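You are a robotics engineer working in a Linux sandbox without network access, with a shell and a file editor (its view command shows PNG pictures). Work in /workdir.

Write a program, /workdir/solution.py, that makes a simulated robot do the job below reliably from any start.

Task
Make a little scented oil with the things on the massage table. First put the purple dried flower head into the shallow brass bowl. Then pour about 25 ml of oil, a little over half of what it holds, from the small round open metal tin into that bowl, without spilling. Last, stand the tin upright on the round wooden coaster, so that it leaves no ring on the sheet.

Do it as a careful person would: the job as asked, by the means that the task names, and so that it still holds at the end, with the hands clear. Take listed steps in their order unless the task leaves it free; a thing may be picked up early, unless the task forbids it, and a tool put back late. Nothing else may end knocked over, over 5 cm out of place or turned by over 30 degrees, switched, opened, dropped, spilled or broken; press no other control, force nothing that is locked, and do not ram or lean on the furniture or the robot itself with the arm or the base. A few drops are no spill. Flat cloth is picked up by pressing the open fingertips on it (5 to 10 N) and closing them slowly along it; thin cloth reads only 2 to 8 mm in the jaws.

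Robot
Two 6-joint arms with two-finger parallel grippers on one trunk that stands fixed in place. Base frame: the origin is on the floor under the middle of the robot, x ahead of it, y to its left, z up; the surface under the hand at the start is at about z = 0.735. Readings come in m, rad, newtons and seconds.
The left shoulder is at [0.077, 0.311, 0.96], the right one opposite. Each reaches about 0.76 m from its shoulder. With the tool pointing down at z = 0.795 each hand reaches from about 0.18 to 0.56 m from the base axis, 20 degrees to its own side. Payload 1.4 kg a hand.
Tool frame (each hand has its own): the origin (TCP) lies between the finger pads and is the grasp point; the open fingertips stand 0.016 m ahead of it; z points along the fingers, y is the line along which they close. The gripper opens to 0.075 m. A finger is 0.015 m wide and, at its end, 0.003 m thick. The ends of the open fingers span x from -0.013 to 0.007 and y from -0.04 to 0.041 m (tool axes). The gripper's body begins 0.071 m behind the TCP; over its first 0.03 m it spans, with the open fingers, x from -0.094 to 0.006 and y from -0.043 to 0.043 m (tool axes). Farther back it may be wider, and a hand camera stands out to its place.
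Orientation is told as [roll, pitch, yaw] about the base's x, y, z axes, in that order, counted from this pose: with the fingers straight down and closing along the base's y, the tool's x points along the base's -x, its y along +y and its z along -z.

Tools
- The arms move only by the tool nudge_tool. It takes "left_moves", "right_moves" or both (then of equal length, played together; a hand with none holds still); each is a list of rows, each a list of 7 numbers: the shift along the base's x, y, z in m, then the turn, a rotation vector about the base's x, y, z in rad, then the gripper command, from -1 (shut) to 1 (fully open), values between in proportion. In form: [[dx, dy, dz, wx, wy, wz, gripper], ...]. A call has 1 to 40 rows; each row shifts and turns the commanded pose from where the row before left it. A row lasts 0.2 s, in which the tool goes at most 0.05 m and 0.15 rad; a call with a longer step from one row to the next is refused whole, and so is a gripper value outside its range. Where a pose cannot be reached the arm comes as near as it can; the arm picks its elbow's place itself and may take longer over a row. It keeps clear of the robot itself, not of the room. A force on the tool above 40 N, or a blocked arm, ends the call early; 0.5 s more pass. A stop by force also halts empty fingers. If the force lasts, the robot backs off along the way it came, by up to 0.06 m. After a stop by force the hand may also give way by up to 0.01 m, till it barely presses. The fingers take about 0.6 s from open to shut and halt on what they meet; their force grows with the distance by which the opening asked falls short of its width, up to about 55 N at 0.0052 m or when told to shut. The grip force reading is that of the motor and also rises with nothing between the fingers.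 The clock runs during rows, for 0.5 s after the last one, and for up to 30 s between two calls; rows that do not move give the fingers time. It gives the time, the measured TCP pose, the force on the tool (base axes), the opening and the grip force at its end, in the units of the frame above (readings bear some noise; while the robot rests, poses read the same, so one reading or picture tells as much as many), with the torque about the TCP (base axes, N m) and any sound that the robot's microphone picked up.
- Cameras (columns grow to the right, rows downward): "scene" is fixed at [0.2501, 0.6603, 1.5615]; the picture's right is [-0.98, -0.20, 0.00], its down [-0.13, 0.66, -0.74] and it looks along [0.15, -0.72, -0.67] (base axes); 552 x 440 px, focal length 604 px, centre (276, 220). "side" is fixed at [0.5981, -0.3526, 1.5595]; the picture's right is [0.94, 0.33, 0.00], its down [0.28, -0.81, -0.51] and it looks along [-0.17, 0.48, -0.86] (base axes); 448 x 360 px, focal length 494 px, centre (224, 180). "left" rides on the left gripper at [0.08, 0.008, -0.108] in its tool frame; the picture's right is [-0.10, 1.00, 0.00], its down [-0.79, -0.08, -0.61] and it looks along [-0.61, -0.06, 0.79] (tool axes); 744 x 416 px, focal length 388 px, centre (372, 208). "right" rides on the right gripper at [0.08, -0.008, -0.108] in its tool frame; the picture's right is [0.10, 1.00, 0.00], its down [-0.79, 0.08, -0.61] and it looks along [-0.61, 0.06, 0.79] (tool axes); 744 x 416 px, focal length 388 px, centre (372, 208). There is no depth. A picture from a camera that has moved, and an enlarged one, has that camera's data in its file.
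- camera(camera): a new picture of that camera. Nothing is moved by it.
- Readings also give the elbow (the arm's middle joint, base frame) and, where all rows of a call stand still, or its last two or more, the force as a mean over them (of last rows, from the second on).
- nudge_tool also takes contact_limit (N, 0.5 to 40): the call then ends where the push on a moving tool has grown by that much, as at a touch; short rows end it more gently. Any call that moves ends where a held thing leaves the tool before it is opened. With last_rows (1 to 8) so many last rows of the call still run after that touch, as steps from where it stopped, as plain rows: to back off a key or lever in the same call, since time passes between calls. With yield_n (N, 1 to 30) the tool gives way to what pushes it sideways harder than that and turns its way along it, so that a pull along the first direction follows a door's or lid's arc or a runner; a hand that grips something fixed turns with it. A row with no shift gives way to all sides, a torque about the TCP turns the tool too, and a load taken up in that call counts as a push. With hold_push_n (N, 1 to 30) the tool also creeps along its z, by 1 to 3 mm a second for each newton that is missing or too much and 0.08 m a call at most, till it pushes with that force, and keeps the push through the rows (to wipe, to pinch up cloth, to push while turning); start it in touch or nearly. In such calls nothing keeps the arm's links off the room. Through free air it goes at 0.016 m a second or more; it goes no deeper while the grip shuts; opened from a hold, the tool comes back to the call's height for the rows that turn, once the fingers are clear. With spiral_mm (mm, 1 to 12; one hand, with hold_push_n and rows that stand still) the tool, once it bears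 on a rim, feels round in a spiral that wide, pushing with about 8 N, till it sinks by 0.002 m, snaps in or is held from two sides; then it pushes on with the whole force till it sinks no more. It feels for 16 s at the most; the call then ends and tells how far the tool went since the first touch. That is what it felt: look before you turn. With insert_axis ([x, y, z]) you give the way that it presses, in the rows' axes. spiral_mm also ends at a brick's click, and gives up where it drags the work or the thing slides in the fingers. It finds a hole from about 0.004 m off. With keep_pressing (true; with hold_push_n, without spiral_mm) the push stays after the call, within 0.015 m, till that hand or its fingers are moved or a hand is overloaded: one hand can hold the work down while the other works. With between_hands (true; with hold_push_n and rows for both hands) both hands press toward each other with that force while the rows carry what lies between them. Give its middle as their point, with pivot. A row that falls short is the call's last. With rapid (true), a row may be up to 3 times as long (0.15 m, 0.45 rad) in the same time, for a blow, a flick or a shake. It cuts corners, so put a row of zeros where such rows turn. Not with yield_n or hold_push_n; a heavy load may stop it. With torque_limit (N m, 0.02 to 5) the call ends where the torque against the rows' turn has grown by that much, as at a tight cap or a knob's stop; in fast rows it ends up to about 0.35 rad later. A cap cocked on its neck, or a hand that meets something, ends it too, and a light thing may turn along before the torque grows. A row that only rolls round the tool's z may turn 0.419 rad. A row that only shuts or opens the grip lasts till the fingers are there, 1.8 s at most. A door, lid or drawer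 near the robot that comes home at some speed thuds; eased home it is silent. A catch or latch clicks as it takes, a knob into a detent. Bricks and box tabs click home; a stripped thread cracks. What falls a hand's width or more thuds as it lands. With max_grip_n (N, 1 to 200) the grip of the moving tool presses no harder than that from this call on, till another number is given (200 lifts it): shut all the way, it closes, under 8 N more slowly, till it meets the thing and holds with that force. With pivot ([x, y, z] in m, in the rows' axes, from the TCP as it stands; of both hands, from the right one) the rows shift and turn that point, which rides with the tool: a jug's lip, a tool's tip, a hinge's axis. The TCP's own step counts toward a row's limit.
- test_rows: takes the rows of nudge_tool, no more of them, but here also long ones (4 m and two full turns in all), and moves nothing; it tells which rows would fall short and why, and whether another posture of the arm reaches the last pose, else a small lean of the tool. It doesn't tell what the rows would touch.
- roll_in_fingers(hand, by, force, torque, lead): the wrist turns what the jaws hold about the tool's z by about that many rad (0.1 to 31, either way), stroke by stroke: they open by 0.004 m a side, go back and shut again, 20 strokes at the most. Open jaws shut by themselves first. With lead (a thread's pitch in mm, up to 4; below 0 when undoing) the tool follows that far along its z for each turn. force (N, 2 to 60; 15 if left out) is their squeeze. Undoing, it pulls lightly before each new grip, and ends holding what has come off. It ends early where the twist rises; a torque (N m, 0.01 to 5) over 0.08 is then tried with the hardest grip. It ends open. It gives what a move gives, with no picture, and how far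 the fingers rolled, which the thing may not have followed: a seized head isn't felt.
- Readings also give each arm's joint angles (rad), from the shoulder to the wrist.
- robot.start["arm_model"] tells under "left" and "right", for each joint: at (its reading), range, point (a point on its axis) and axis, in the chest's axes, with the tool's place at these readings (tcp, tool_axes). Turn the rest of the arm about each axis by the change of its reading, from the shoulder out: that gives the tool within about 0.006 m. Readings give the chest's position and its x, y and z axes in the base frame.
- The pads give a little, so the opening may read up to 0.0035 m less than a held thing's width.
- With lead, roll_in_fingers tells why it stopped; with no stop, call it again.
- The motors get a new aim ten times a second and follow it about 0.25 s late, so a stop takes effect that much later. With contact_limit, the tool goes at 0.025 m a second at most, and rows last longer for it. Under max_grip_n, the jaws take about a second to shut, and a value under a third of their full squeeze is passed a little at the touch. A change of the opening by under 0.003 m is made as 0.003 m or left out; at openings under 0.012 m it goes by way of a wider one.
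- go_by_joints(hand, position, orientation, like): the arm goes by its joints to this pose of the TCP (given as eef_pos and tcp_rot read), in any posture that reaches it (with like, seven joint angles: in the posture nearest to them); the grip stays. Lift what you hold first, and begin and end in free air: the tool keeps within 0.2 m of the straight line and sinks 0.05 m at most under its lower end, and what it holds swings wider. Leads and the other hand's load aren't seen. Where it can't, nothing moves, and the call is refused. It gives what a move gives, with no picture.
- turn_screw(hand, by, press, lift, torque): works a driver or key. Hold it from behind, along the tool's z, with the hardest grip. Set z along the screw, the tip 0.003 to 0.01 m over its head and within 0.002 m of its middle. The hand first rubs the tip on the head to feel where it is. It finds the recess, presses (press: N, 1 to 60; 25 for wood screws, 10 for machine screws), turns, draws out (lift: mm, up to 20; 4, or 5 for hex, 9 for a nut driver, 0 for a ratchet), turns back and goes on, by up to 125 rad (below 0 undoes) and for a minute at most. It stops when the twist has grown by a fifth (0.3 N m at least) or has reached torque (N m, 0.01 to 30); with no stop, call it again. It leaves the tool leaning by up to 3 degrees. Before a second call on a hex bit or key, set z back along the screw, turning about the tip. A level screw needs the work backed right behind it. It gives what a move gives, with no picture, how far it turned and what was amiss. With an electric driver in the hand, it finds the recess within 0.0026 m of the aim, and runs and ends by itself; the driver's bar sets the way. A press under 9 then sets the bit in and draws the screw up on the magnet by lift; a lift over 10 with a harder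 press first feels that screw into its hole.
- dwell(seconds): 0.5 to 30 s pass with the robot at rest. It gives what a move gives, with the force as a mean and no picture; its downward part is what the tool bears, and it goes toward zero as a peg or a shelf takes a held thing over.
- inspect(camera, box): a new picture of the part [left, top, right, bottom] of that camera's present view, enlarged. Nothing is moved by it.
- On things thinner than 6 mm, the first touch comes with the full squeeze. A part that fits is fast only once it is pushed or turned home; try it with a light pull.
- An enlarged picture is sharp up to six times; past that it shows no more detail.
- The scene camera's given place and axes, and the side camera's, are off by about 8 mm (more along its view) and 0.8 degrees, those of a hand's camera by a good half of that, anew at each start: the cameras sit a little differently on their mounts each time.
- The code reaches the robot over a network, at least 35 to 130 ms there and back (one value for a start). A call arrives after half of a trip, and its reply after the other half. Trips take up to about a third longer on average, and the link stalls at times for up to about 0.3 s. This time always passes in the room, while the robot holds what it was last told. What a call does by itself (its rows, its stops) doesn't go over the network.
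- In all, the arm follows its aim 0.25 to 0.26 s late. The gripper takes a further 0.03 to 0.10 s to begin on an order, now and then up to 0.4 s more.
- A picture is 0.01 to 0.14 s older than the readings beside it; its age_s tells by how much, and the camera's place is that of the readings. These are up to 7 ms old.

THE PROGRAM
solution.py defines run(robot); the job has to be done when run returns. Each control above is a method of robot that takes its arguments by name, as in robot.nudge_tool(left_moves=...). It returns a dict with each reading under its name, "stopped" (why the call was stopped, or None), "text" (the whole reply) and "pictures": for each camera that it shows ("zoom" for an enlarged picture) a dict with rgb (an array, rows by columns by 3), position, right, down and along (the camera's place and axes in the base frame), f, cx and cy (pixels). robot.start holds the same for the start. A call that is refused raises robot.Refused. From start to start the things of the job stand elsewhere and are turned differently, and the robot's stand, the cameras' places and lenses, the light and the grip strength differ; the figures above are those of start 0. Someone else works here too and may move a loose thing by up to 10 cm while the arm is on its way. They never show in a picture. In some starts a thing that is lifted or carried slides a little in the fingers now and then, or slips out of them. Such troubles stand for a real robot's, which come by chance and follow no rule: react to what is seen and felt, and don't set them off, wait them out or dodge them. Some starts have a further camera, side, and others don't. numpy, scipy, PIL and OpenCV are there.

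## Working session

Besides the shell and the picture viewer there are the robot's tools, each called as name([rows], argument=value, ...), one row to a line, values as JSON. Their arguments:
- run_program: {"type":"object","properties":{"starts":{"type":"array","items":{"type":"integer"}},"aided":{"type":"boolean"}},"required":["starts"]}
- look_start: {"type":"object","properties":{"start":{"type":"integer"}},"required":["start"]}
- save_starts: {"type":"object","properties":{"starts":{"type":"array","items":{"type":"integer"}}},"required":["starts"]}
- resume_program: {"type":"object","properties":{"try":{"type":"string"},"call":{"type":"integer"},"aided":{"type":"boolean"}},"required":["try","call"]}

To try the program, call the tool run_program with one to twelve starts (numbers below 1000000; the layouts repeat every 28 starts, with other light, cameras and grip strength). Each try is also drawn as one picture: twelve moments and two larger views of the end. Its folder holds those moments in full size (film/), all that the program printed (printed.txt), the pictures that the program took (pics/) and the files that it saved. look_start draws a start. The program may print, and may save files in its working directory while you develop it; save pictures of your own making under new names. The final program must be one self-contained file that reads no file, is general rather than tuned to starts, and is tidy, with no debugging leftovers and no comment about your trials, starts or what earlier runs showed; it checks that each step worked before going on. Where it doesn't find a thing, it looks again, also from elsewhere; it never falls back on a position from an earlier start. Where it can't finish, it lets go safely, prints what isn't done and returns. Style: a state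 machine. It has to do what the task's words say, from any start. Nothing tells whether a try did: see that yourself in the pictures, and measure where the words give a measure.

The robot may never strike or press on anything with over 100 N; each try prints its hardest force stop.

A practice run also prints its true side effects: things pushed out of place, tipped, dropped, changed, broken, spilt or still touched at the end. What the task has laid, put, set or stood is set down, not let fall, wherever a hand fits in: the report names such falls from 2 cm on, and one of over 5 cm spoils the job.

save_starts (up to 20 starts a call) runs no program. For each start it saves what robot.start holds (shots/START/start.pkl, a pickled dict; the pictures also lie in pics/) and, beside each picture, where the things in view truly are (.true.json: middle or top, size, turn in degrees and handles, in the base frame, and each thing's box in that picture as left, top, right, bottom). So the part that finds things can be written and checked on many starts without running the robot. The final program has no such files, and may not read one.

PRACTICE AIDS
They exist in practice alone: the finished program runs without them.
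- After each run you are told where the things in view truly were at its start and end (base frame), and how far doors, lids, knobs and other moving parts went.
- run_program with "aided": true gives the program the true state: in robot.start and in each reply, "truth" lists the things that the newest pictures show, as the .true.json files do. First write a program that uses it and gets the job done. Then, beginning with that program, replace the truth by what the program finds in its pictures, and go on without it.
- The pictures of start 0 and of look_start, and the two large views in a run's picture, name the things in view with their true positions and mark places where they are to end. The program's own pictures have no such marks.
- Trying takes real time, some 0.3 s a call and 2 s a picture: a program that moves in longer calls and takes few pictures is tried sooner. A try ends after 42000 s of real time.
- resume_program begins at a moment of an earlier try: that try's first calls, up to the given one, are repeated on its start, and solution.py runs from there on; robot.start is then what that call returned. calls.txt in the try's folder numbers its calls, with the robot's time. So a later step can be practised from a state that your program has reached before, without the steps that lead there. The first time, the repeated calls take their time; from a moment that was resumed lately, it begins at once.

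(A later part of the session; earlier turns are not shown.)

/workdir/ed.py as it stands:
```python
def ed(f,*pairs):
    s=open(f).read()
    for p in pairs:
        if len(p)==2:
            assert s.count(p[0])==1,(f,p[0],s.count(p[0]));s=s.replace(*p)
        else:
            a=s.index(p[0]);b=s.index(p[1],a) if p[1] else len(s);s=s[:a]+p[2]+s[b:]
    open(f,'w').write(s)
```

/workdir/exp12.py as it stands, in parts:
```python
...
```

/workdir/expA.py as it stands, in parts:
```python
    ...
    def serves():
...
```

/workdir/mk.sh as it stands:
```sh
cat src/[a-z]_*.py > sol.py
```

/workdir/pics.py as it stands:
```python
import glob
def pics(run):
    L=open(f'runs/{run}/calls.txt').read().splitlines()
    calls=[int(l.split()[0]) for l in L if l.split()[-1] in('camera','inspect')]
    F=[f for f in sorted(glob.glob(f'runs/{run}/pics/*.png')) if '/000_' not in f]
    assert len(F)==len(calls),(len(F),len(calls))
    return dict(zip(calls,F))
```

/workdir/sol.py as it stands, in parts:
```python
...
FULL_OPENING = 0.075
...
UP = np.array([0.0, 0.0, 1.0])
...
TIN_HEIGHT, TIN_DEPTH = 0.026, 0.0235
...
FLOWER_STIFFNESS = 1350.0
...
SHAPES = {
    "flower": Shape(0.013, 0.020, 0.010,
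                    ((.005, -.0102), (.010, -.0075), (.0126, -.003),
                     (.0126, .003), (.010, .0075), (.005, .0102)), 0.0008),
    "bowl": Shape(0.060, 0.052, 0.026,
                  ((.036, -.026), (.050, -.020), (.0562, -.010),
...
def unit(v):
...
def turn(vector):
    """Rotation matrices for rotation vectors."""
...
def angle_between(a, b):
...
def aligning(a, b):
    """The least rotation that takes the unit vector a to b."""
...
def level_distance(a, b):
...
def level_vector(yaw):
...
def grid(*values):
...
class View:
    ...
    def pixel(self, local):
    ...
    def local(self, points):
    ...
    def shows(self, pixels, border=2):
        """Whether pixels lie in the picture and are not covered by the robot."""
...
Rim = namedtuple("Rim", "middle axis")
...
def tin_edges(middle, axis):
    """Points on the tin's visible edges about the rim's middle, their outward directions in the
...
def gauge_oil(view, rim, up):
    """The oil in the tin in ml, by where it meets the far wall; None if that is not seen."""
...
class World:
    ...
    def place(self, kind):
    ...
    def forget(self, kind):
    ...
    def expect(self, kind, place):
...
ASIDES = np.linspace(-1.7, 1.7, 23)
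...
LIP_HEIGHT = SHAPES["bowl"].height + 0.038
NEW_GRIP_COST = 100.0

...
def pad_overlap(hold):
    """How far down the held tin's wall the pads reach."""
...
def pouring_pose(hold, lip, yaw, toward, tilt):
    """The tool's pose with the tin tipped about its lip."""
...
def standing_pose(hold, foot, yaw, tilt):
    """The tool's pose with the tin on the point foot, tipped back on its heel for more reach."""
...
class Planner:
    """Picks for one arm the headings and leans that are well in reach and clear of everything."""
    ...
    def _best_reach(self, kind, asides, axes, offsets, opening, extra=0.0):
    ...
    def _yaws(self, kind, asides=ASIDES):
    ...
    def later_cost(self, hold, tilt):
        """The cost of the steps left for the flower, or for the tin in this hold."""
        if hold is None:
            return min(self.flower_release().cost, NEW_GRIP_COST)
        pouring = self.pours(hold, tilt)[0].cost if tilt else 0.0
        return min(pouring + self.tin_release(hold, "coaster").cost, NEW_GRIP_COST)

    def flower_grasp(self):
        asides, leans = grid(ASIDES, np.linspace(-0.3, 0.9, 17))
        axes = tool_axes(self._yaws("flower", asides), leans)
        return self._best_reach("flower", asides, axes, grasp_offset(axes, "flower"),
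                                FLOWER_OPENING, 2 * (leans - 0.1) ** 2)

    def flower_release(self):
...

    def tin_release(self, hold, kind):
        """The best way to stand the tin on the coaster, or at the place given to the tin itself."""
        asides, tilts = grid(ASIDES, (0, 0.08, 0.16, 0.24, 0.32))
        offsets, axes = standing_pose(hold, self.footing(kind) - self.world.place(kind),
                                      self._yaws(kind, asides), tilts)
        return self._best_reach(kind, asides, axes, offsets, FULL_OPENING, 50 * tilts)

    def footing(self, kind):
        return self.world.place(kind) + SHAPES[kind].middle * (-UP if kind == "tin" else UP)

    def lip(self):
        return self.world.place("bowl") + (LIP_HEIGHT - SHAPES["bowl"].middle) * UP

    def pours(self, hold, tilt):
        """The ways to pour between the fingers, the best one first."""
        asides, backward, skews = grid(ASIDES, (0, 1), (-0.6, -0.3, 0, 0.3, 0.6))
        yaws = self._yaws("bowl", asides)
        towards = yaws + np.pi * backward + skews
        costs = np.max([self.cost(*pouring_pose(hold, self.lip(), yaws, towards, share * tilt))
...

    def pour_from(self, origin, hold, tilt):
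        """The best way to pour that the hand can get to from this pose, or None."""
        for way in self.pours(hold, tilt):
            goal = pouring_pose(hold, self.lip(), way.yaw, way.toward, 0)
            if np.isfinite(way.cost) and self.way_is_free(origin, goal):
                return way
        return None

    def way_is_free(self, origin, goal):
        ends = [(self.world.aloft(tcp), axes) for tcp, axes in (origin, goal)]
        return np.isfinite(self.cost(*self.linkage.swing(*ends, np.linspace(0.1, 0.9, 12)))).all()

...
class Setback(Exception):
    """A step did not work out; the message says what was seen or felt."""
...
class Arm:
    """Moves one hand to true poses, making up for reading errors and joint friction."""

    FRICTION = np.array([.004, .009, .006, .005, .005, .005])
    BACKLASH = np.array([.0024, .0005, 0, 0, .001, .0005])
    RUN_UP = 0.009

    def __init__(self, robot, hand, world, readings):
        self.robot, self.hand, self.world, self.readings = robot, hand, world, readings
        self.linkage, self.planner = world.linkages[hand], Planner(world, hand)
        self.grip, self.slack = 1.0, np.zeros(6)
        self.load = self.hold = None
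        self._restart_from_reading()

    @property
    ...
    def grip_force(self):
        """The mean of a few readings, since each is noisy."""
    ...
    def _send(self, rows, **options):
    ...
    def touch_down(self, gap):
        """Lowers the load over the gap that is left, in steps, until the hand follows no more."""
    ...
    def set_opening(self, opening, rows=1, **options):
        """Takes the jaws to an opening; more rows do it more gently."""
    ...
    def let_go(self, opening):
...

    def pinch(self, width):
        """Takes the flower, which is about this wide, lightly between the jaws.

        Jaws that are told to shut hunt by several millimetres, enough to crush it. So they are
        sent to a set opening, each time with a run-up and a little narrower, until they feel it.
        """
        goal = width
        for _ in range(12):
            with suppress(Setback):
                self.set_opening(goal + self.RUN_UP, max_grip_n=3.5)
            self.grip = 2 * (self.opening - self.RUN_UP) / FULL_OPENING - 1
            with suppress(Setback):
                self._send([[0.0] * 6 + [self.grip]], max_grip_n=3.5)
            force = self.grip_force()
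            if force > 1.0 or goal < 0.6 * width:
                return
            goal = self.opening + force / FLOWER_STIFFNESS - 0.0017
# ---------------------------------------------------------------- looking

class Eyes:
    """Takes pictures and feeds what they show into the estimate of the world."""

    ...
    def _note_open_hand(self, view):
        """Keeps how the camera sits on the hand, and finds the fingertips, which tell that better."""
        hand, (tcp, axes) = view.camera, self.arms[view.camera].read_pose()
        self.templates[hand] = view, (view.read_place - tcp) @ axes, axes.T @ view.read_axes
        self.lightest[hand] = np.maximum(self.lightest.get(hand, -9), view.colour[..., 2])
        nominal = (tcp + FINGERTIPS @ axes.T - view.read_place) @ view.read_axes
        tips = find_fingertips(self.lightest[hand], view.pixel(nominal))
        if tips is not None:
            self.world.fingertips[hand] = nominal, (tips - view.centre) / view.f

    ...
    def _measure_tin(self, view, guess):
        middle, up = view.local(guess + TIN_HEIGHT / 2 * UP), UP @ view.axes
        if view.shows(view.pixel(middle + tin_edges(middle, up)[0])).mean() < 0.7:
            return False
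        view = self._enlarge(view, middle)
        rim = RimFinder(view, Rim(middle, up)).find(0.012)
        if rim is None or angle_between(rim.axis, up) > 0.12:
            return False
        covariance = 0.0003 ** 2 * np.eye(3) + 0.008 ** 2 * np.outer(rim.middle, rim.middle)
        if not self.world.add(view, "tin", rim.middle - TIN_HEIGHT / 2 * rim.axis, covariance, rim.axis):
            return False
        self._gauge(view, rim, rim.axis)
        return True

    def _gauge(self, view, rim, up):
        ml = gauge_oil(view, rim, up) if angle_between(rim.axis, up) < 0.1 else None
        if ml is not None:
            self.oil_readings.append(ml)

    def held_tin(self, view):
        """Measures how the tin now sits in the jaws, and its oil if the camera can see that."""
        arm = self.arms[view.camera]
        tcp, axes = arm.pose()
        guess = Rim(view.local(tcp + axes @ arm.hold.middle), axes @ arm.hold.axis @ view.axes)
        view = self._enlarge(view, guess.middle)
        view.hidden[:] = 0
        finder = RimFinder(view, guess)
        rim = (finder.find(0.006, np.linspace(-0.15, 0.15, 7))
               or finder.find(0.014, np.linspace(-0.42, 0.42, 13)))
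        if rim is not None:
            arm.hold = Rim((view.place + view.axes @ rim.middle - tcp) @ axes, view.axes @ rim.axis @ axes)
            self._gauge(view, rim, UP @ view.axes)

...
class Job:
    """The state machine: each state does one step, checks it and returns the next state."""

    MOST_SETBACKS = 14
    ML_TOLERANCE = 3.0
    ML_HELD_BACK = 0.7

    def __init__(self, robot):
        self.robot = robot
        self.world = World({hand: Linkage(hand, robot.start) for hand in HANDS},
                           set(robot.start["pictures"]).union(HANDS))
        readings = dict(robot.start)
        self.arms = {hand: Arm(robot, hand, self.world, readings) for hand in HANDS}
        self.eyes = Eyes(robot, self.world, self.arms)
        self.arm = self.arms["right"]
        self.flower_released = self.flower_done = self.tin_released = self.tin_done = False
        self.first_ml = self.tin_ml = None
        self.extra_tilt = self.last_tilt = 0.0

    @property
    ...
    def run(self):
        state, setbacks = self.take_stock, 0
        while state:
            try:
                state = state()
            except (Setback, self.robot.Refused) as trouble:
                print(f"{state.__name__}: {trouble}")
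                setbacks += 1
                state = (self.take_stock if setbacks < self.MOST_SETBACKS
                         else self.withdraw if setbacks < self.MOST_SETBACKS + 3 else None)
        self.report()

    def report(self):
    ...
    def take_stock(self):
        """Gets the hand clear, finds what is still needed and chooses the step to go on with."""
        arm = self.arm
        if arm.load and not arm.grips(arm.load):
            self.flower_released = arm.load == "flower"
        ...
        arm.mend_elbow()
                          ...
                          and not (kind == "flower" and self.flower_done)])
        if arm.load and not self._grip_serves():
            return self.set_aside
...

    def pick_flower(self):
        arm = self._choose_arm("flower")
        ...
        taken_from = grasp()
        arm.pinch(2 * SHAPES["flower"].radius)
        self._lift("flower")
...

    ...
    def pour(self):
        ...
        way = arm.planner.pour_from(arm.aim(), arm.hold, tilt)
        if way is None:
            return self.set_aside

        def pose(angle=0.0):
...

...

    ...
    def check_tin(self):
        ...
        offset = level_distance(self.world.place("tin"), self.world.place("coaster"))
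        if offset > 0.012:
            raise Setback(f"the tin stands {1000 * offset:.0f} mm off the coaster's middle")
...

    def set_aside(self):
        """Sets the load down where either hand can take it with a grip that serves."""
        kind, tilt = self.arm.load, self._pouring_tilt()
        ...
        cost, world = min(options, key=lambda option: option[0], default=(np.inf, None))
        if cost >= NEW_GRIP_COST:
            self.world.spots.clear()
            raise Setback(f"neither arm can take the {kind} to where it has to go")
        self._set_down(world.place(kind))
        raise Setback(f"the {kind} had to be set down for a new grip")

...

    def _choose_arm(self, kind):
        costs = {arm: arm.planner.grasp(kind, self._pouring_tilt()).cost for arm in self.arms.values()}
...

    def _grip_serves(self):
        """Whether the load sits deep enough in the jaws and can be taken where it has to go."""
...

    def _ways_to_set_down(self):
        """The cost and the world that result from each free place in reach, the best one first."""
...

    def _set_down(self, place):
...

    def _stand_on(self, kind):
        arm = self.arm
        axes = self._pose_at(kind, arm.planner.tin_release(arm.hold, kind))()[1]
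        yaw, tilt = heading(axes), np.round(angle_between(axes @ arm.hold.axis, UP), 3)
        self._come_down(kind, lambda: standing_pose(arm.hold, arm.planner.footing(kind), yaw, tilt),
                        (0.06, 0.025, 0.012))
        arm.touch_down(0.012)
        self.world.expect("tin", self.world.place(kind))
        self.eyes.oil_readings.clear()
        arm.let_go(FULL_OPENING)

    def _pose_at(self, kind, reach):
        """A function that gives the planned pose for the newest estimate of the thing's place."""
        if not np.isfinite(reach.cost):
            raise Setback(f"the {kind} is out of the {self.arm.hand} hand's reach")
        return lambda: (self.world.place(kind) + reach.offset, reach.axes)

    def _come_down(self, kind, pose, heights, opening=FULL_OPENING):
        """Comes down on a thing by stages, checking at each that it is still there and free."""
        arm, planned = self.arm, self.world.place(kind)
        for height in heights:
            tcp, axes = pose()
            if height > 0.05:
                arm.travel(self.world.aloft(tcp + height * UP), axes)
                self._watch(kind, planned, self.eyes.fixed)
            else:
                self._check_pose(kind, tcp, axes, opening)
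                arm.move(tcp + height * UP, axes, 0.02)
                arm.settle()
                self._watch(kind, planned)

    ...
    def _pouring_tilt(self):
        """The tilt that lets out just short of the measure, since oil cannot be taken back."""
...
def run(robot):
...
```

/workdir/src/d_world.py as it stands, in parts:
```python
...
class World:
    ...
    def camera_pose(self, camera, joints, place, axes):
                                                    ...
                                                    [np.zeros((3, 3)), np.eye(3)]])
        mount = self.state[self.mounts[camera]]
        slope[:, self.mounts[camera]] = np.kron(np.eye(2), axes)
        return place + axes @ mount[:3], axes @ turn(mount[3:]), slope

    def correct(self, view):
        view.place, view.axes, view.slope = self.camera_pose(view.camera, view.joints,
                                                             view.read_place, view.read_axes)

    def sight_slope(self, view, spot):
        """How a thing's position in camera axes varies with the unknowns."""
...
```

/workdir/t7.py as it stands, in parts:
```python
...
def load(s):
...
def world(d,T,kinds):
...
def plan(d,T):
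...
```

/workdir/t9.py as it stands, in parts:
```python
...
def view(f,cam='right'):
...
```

resume_program(try="045_start39", call=28)

```text
start 39: the program ran to its end; ended at 277 s after 180 calls; force stops 0; side effects: flower head is still touched; picture: runs/054_start39/film.png
truly, at the start (base frame, m): dried flower head middle [0.296, 0.093, 0.745], turned 135.0 degrees; singing bowl middle [0.323, -0.093, 0.761], turned 89.0 degrees; empty balm tin middle [0.243, -0.27, 0.748], turned 38.0 degrees; wooden coaster middle [0.537, -0.095, 0.744], turned -59.0 degrees; knee bolster middle [0.45, 0.7, 0.85]; howlite stone middle [0.368, 0.15, 0.746], turned 0.0 degrees; neck pillow middle [0.26, 0.76, 0.841]
truly, at the end (base frame, m): dried flower head middle [0.293, 0.091, 0.745], turned 133.0 degrees; singing bowl middle [0.323, -0.093, 0.761], turned 89.0 degrees; empty balm tin middle [0.243, -0.27, 0.748], turned 38.0 degrees; wooden coaster middle [0.537, -0.095, 0.744], turned -59.0 degrees; howlite stone middle [0.368, 0.15, 0.746], turned 0.0 degrees; neck pillow middle [0.26, 0.76, 0.841]; knee bolster middle [0.45, 0.7, 0.85]
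26.0(1.0)26.0/0.8>26.0/0.9 | 25.0(1.0)25.2/0.8>25.2/1.0 | 25.2(1.0)25.4/0.6>25.4/1.3 | 24.4(1.5)24.6/1.3!>24.6/1.6 | 24.6(1.0)24.8/1.0!>24.8/1.7
23.8(1.0)24.2/1.7!>24.2/1.5 | 24.2(1.0)24.4/1.3!>24.4/1.5 | 23.4(1.1)23.8/2.2!>23.8/2.2 | 23.8(1.0)24.2/2.3!>24.2/2.0 | 23.2(1.1)23.6/2.7!>23.6/2.1
23.8(1.0)24.0/1.9!>24.0/2.0 | 25.0(1.0)25.2/1.2!>25.2/0.3 | 23.2(1.1)23.6/3.1!>23.6/2.7 | 24.6(1.0)24.8/0.7!>24.8/1.0 | 22.8(1.2)23.2/3.0!>23.2/3.0
24.2(1.1)24.6/0.7!>24.6/0.9 | 22.6(1.2)23.2/3.4!>23.2/3.3 | 24.2(1.0)24.4/1.5!>24.4/1.3 | 22.4(0.9)23.0/2.7>23.0/3.4 | 24.0(1.0)24.4/1.7!>24.4/1.6
22.2(1.0)22.8/3.6>22.8/3.3 | 23.8(1.2)24.2/2.2!>24.2/1.9 | 25.2(1.0)25.2/0.4>25.4/0.4 | 23.4(1.0)23.8/2.0!>23.8/2.2 | 24.8(1.0)24.8/0.9>25.0/1.2
23.0(1.1)23.4/2.9!>23.4/2.4 | 24.4(1.0)24.6/1.6!>24.6/1.1 | 22.6(0.8)23.2/2.9>23.2/2.9 | 24.2(1.1)24.4/1.9!>24.4/1.6 | 22.6(1.1)23.0/2.9!>23.0/3.1
24.0(1.0)24.4/1.1!>24.4/1.5 | 22.2(1.0)22.8/3.7>22.8/2.5 | 22.8(1.0)23.4/2.8>23.4/2.7 | 24.4(1.1)24.6/1.2!>24.6/1.2 | 23.8(1.0)24.0/1.6!>24.0/2.0
24.0(1.0)24.4/2.1!>24.4/1.7 | 23.2(1.3)23.6/2.2!>23.6/2.1 | 23.8(1.1)24.0/2.3!>24.0/2.0 | 23.0(1.0)23.6/2.4>23.6/2.6 | 23.4(1.1)23.8/2.7!>23.8/1.8
22.8(1.0)23.4/2.2>23.4/2.4 | 23.4(1.1)23.8/2.5!>23.8/2.4 | 24.8(1.0)25.0/1.0>25.0/1.2 | 24.0(1.0)24.4/1.4!>24.4/2.2 | 25.2(0.9)25.4/0.2>25.4/0.5
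23.4(1.0)23.8/2.5!>23.8/2.5 | 24.8(0.9)25.0/0.9>25.0/0.7 | 23.0(1.1)23.6/2.5!>23.6/3.2 | 24.6(0.9)23.6/2.3!>23.6/2.6 | 22.6(1.2)23.2/3.2!>23.2/3.4
24.2(1.0)24.4/1.4>24.4/1.1 | 22.4(1.6)22.8/3.1!>22.8/3.4 | 23.8(1.1)24.2/1.7!>24.2/1.1 | 25.2(0.8)25.4/1.0>25.4/0.1 | 23.4(1.1)23.8/2.5!>23.8/2.3
24.8(1.0)24.8/1.0!>24.8/1.2 | 22.8(1.0)23.4/2.2>23.4/2.8 | 24.4(1.1)24.6/0.6!>24.6/1.5 | 22.6(1.0)23.2/3.4>23.2/3.4 | 24.2(1.0)24.4/1.3!>24.4/1.9
```

```bash
cd /workdir && for r in runs/040_* runs/044_* runs/045_*; do echo "$r: $(grep -B1 -m1 pinch $r/dev.txt | head -1 | cut -c1-22) $(grep -m2 squeeze $r/dev.txt | tail -1 | cut -c10-) $(grep -ho ' 0\.0[25][0-9]*' $r/dev.txt | sort -u | tr -d '\n')"; done; sed -i 's/E=.00035/E=.0003/; s/N=60/N=50/' exp12.py; cp exp12.py solution.py
```

```text
runs/040_start10:  30    43 look left t[     squeeze 20 0.0592 18.1  0.0206 0.0222 0.0251 0.0263 0.0581 0.0587 0.0588 0.0592 0.0596
runs/040_start11:  44    56 look right t     squeeze 20 0.0587 16.5  0.0245 0.0252 0.0581 0.0587 0.0588
runs/040_start13:  38    51 look right t     squeeze 20 0.0594 19.7  0.0232 0.0251 0.0581 0.0591 0.0594 0.0597
runs/040_start14:  28    43 look left t[     squeeze 20 0.0588 15.9  0.0244 0.026 0.0578 0.058 0.0588 0.0592
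runs/040_start15:  44    57 look left t[     squeeze 20 0.0587 16.7  0.0214 0.023 0.026 0.0584 0.0587
runs/040_start9:  33    51 look left t[     squeeze 20 0.0589 16.9  0.0222 0.023 0.0261 0.0566 0.0581 0.0589 0.0593 0.0597
runs/044_start16:  28    48 look right t     squeeze 20 0.0588 16.1  0.0224 0.0248 0.0581 0.0588 0.0592
runs/044_start17:  28    42 look right t     squeeze 20 0.0593 18.5  0.0223 0.025 0.0593 0.0595 0.0598
runs/044_start7:  34    50 look right t     squeeze 20 0.0573 16.5  0.0242 0.0251 0.0269 0.0568 0.0573 0.0577
runs/044_start9:  34    52 look left t[     squeeze 20 0.0589 16.1  0.0222 0.023 0.0261 0.0577 0.0581 0.0589 0.0593
runs/045_start28:  34    50 look left t[     squeeze 20 0.0581 16.9  0.0244 0.0253 0.0262 0.0572 0.0581 0.0583 0.0585
runs/045_start39:  28    51 look right t     squeeze 20 0.0592 20.2  0.0212 0.0222 0.024 0.025 0.0262 0.0272 0.0588 0.059 0.0592 0.0596
runs/045_start40:  32    46 look left t[     squeeze 20 0.0589 15.9  0.0226 0.0235 0.0238 0.0241 0.0255 0.0261 0.0589 0.0592
```

resume_program(try="044_start9", call=34)

```text
start 9: the program ran to its end; ended at 244 s after 150 calls; force stops 0; side effects: flower head is still touched; picture: runs/055_start9/film.png
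truly, at the start (base frame, m): dried flower head middle [0.394, 0.147, 0.745], turned 150.0 degrees; singing bowl middle [0.39, -0.13, 0.761], turned -52.0 degrees; empty balm tin middle [0.467, -0.39, 0.748], turned 13.0 degrees; wooden coaster middle [0.721, -0.312, 0.744], turned -134.0 degrees; howlite stone middle [0.54, 0.083, 0.746], turned 0.0 degrees
truly, at the end (base frame, m): dried flower head middle [0.394, 0.146, 0.745], turned 139.0 degrees; singing bowl middle [0.39, -0.13, 0.761], turned -52.0 degrees; empty balm tin middle [0.467, -0.39, 0.748], turned 13.0 degrees; wooden coaster middle [0.721, -0.312, 0.744], turned -134.0 degrees; howlite stone middle [0.54, 0.083, 0.746], turned 0.0 degrees
26.1(1.1)26.1/0.1>26.1/0.0 | 24.1(1.0)24.2/0.0>24.2/0.0 | 23.0(1.0)23.0/0.6>23.0/0.6 | 21.0(1.6)21.5/1.6!>21.5/2.6 | 22.6(1.0)22.6/0.9>22.6/0.2
20.6(1.0)21.1/2.9!>21.1/2.5 | 21.8(1.0)22.2/0.6>22.2/1.3 | 20.3(1.1)20.7/2.8!>20.7/3.0 | 21.8(1.0)21.8/1.2>21.8/1.3 | 19.9(1.0)20.7/3.2>20.7/3.0
21.4(1.0)21.8/1.8!>21.8/1.6 | 22.6(0.8)22.6/0.6>22.6/0.4 | 20.6(1.2)21.1/2.0>21.1/2.0 | 22.2(1.1)22.2/0.7>22.2/0.7 | 20.3(1.0)20.7/1.9!>20.7/2.2
21.8(1.1)21.8/1.3>21.8/1.1 | 19.9(1.1)20.3/2.0!>20.3/2.6 | 21.0(0.8)21.5/1.2>21.5/0.6 | 19.5(1.2)19.9/3.6!>19.9/2.7 | 21.0(1.0)21.1/0.8>21.1/1.3
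19.1(1.0)19.9/3.5>19.9/3.7 | 20.6(1.2)21.1/0.8!>21.1/1.7 | 21.8(1.0)22.2/0.5>22.2/0.7 | 20.3(1.0)19.5/4.1!>19.5/4.0 | 21.4(0.8)21.8/0.6>21.8/0.8
19.9(1.1)20.3/2.5!>20.3/2.6 | 21.0(1.0)21.5/1.4>21.5/1.2 | 19.5(1.2)19.9/3.1!>19.9/3.1 | 21.0(1.0)21.1/1.2>21.1/1.6 | 19.1(1.1)19.9/3.4>19.9/3.4
20.6(1.1)21.1/1.4!>21.1/1.7 | 19.1(1.1)19.5/3.7>19.5/4.1 | 20.6(1.1)21.1/1.8!>21.1/2.1 | 21.8(1.0)21.8/0.3>21.8/0.1 | 19.9(1.0)20.3/1.7>20.3/2.2
21.4(1.0)21.5/1.3>21.5/0.8 | 19.5(0.8)19.9/2.9>20.3/2.8 | 21.0(1.1)21.5/0.9!>21.5/1.0 | 19.5(1.1)19.1/4.3!>19.1/4.8 | 21.0(1.0)21.5/0.9>21.5/1.1
19.5(1.1)19.9/3.2!>19.9/2.8 | 21.0(1.0)21.1/1.9>21.1/1.4 | 22.2(0.8)22.2/0.7>22.2/0.9 | 20.3(1.1)20.7/1.9!>20.7/2.5 | 21.4(1.0)21.8/1.2>21.8/0.1
19.9(1.2)20.3/2.7!>20.3/2.2 | 21.0(1.0)21.5/0.7>21.5/0.8 | 19.5(1.1)19.9/3.5!>19.9/3.2 | 21.0(1.0)21.1/1.0>21.1/1.7 | 19.1(1.1)19.9/3.3>19.9/3.2
```

resume_program(try="045_start40", call=32)

```text
start 40: the program ran to its end; ended at 233 s after 150 calls; force stops 0; side effects: flower head is still touched; picture: runs/056_start40/film.png
truly, at the start (base frame, m): dried flower head middle [0.332, 0.306, 0.745], turned -114.0 degrees; singing bowl middle [0.388, 0.124, 0.761], turned 129.0 degrees; empty balm tin middle [0.484, -0.073, 0.748], turned 9.0 degrees; wooden coaster middle [0.64, -0.079, 0.744], turned -82.0 degrees; howlite stone middle [0.54, 0.346, 0.746], turned 0.0 degrees
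truly, at the end (base frame, m): dried flower head middle [0.33, 0.306, 0.745], turned -127.0 degrees; singing bowl middle [0.388, 0.124, 0.761], turned 129.0 degrees; empty balm tin middle [0.484, -0.073, 0.748], turned 9.0 degrees; wooden coaster middle [0.64, -0.079, 0.744], turned -82.0 degrees; howlite stone middle [0.54, 0.346, 0.746], turned 0.0 degrees
26.1(0.8)26.1/0.7>26.1/0.5 | 25.2(1.0)25.2/0.3>25.2/0.7 | 25.2(1.0)25.2/0.2>25.2/1.0 | 24.3(1.0)24.4/1.1>24.4/0.8 | 24.3(1.0)24.4/0.3>24.4/0.5
22.6(0.9)22.6/1.7>22.6/1.4 | 23.8(0.9)23.8/1.0>23.8/0.3 | 21.7(1.7)22.0/1.9!>22.0/1.9 | 23.2(1.0)23.2/0.5!>23.2/0.4 | 21.2(0.8)21.5/1.9>21.5/1.7
21.7(1.1)22.0/2.3!>22.0/1.7 | 22.9(1.1)23.2/1.0!>23.2/1.0 | 22.0(1.1)22.3/1.3!>22.3/1.4 | 22.3(1.1)22.6/2.0!>22.6/1.8 | 21.7(1.1)22.0/2.2!>22.0/1.4
22.0(1.1)22.3/1.8!>22.3/1.9 | 21.2(1.2)21.5/2.1!>21.5/2.4 | 22.6(1.0)22.9/1.0!>22.9/1.4 | 20.9(1.2)21.2/2.4!>21.2/1.9 | 21.2(1.3)21.7/2.4!>21.7/2.4
20.6(0.9)21.2/2.4>21.2/2.7 | 21.2(1.1)21.5/2.1!>21.5/2.6 | 22.6(1.0)22.9/0.9!>22.9/1.3 | 21.7(0.7)22.0/1.8>22.0/2.3 | 23.2(1.0)23.2/0.5>23.2/0.7
21.2(1.1)21.5/2.5!>21.5/2.7 | 22.6(1.0)22.9/1.2!>22.9/0.8 | 20.9(1.1)21.2/2.3!>21.2/2.7 | 22.3(1.0)22.6/1.4!>22.6/1.2 | 20.6(1.2)20.9/3.5!>20.9/3.8
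22.0(1.2)22.3/1.1!>22.3/1.3 | 20.3(0.8)20.9/2.8>20.9/3.4 | 22.0(1.0)22.0/1.3!>22.3/1.7 | 23.2(1.0)23.2/0.1!>23.2/0.5 | 21.2(0.8)21.7/2.5>21.7/1.7
22.6(1.0)22.9/1.2!>22.9/1.1 | 20.9(1.2)21.2/2.5!>21.2/2.7 | 22.3(1.0)22.6/1.6!>22.6/2.1 | 21.7(1.0)22.0/1.9!>22.0/2.3 | 22.0(1.1)22.3/1.5!>22.3/1.9
21.2(1.1)21.5/2.2!>21.5/2.1 | 21.7(1.1)22.0/1.8!>22.0/2.2 | 22.9(1.0)23.2/0.7!>23.2/1.1 | 22.0(1.1)22.3/1.8!>22.3/1.8 | 23.5(1.0)23.5/0.1>23.5/0.9
21.4(1.2)21.7/1.7!>21.7/2.0 | 22.9(1.0)22.9/0.4!>22.9/1.0 | 20.9(0.9)21.5/2.2>21.5/2.8 | 22.3(1.1)22.6/1.3!>22.6/1.2 | 20.6(1.0)21.2/2.4>21.2/2.5
```

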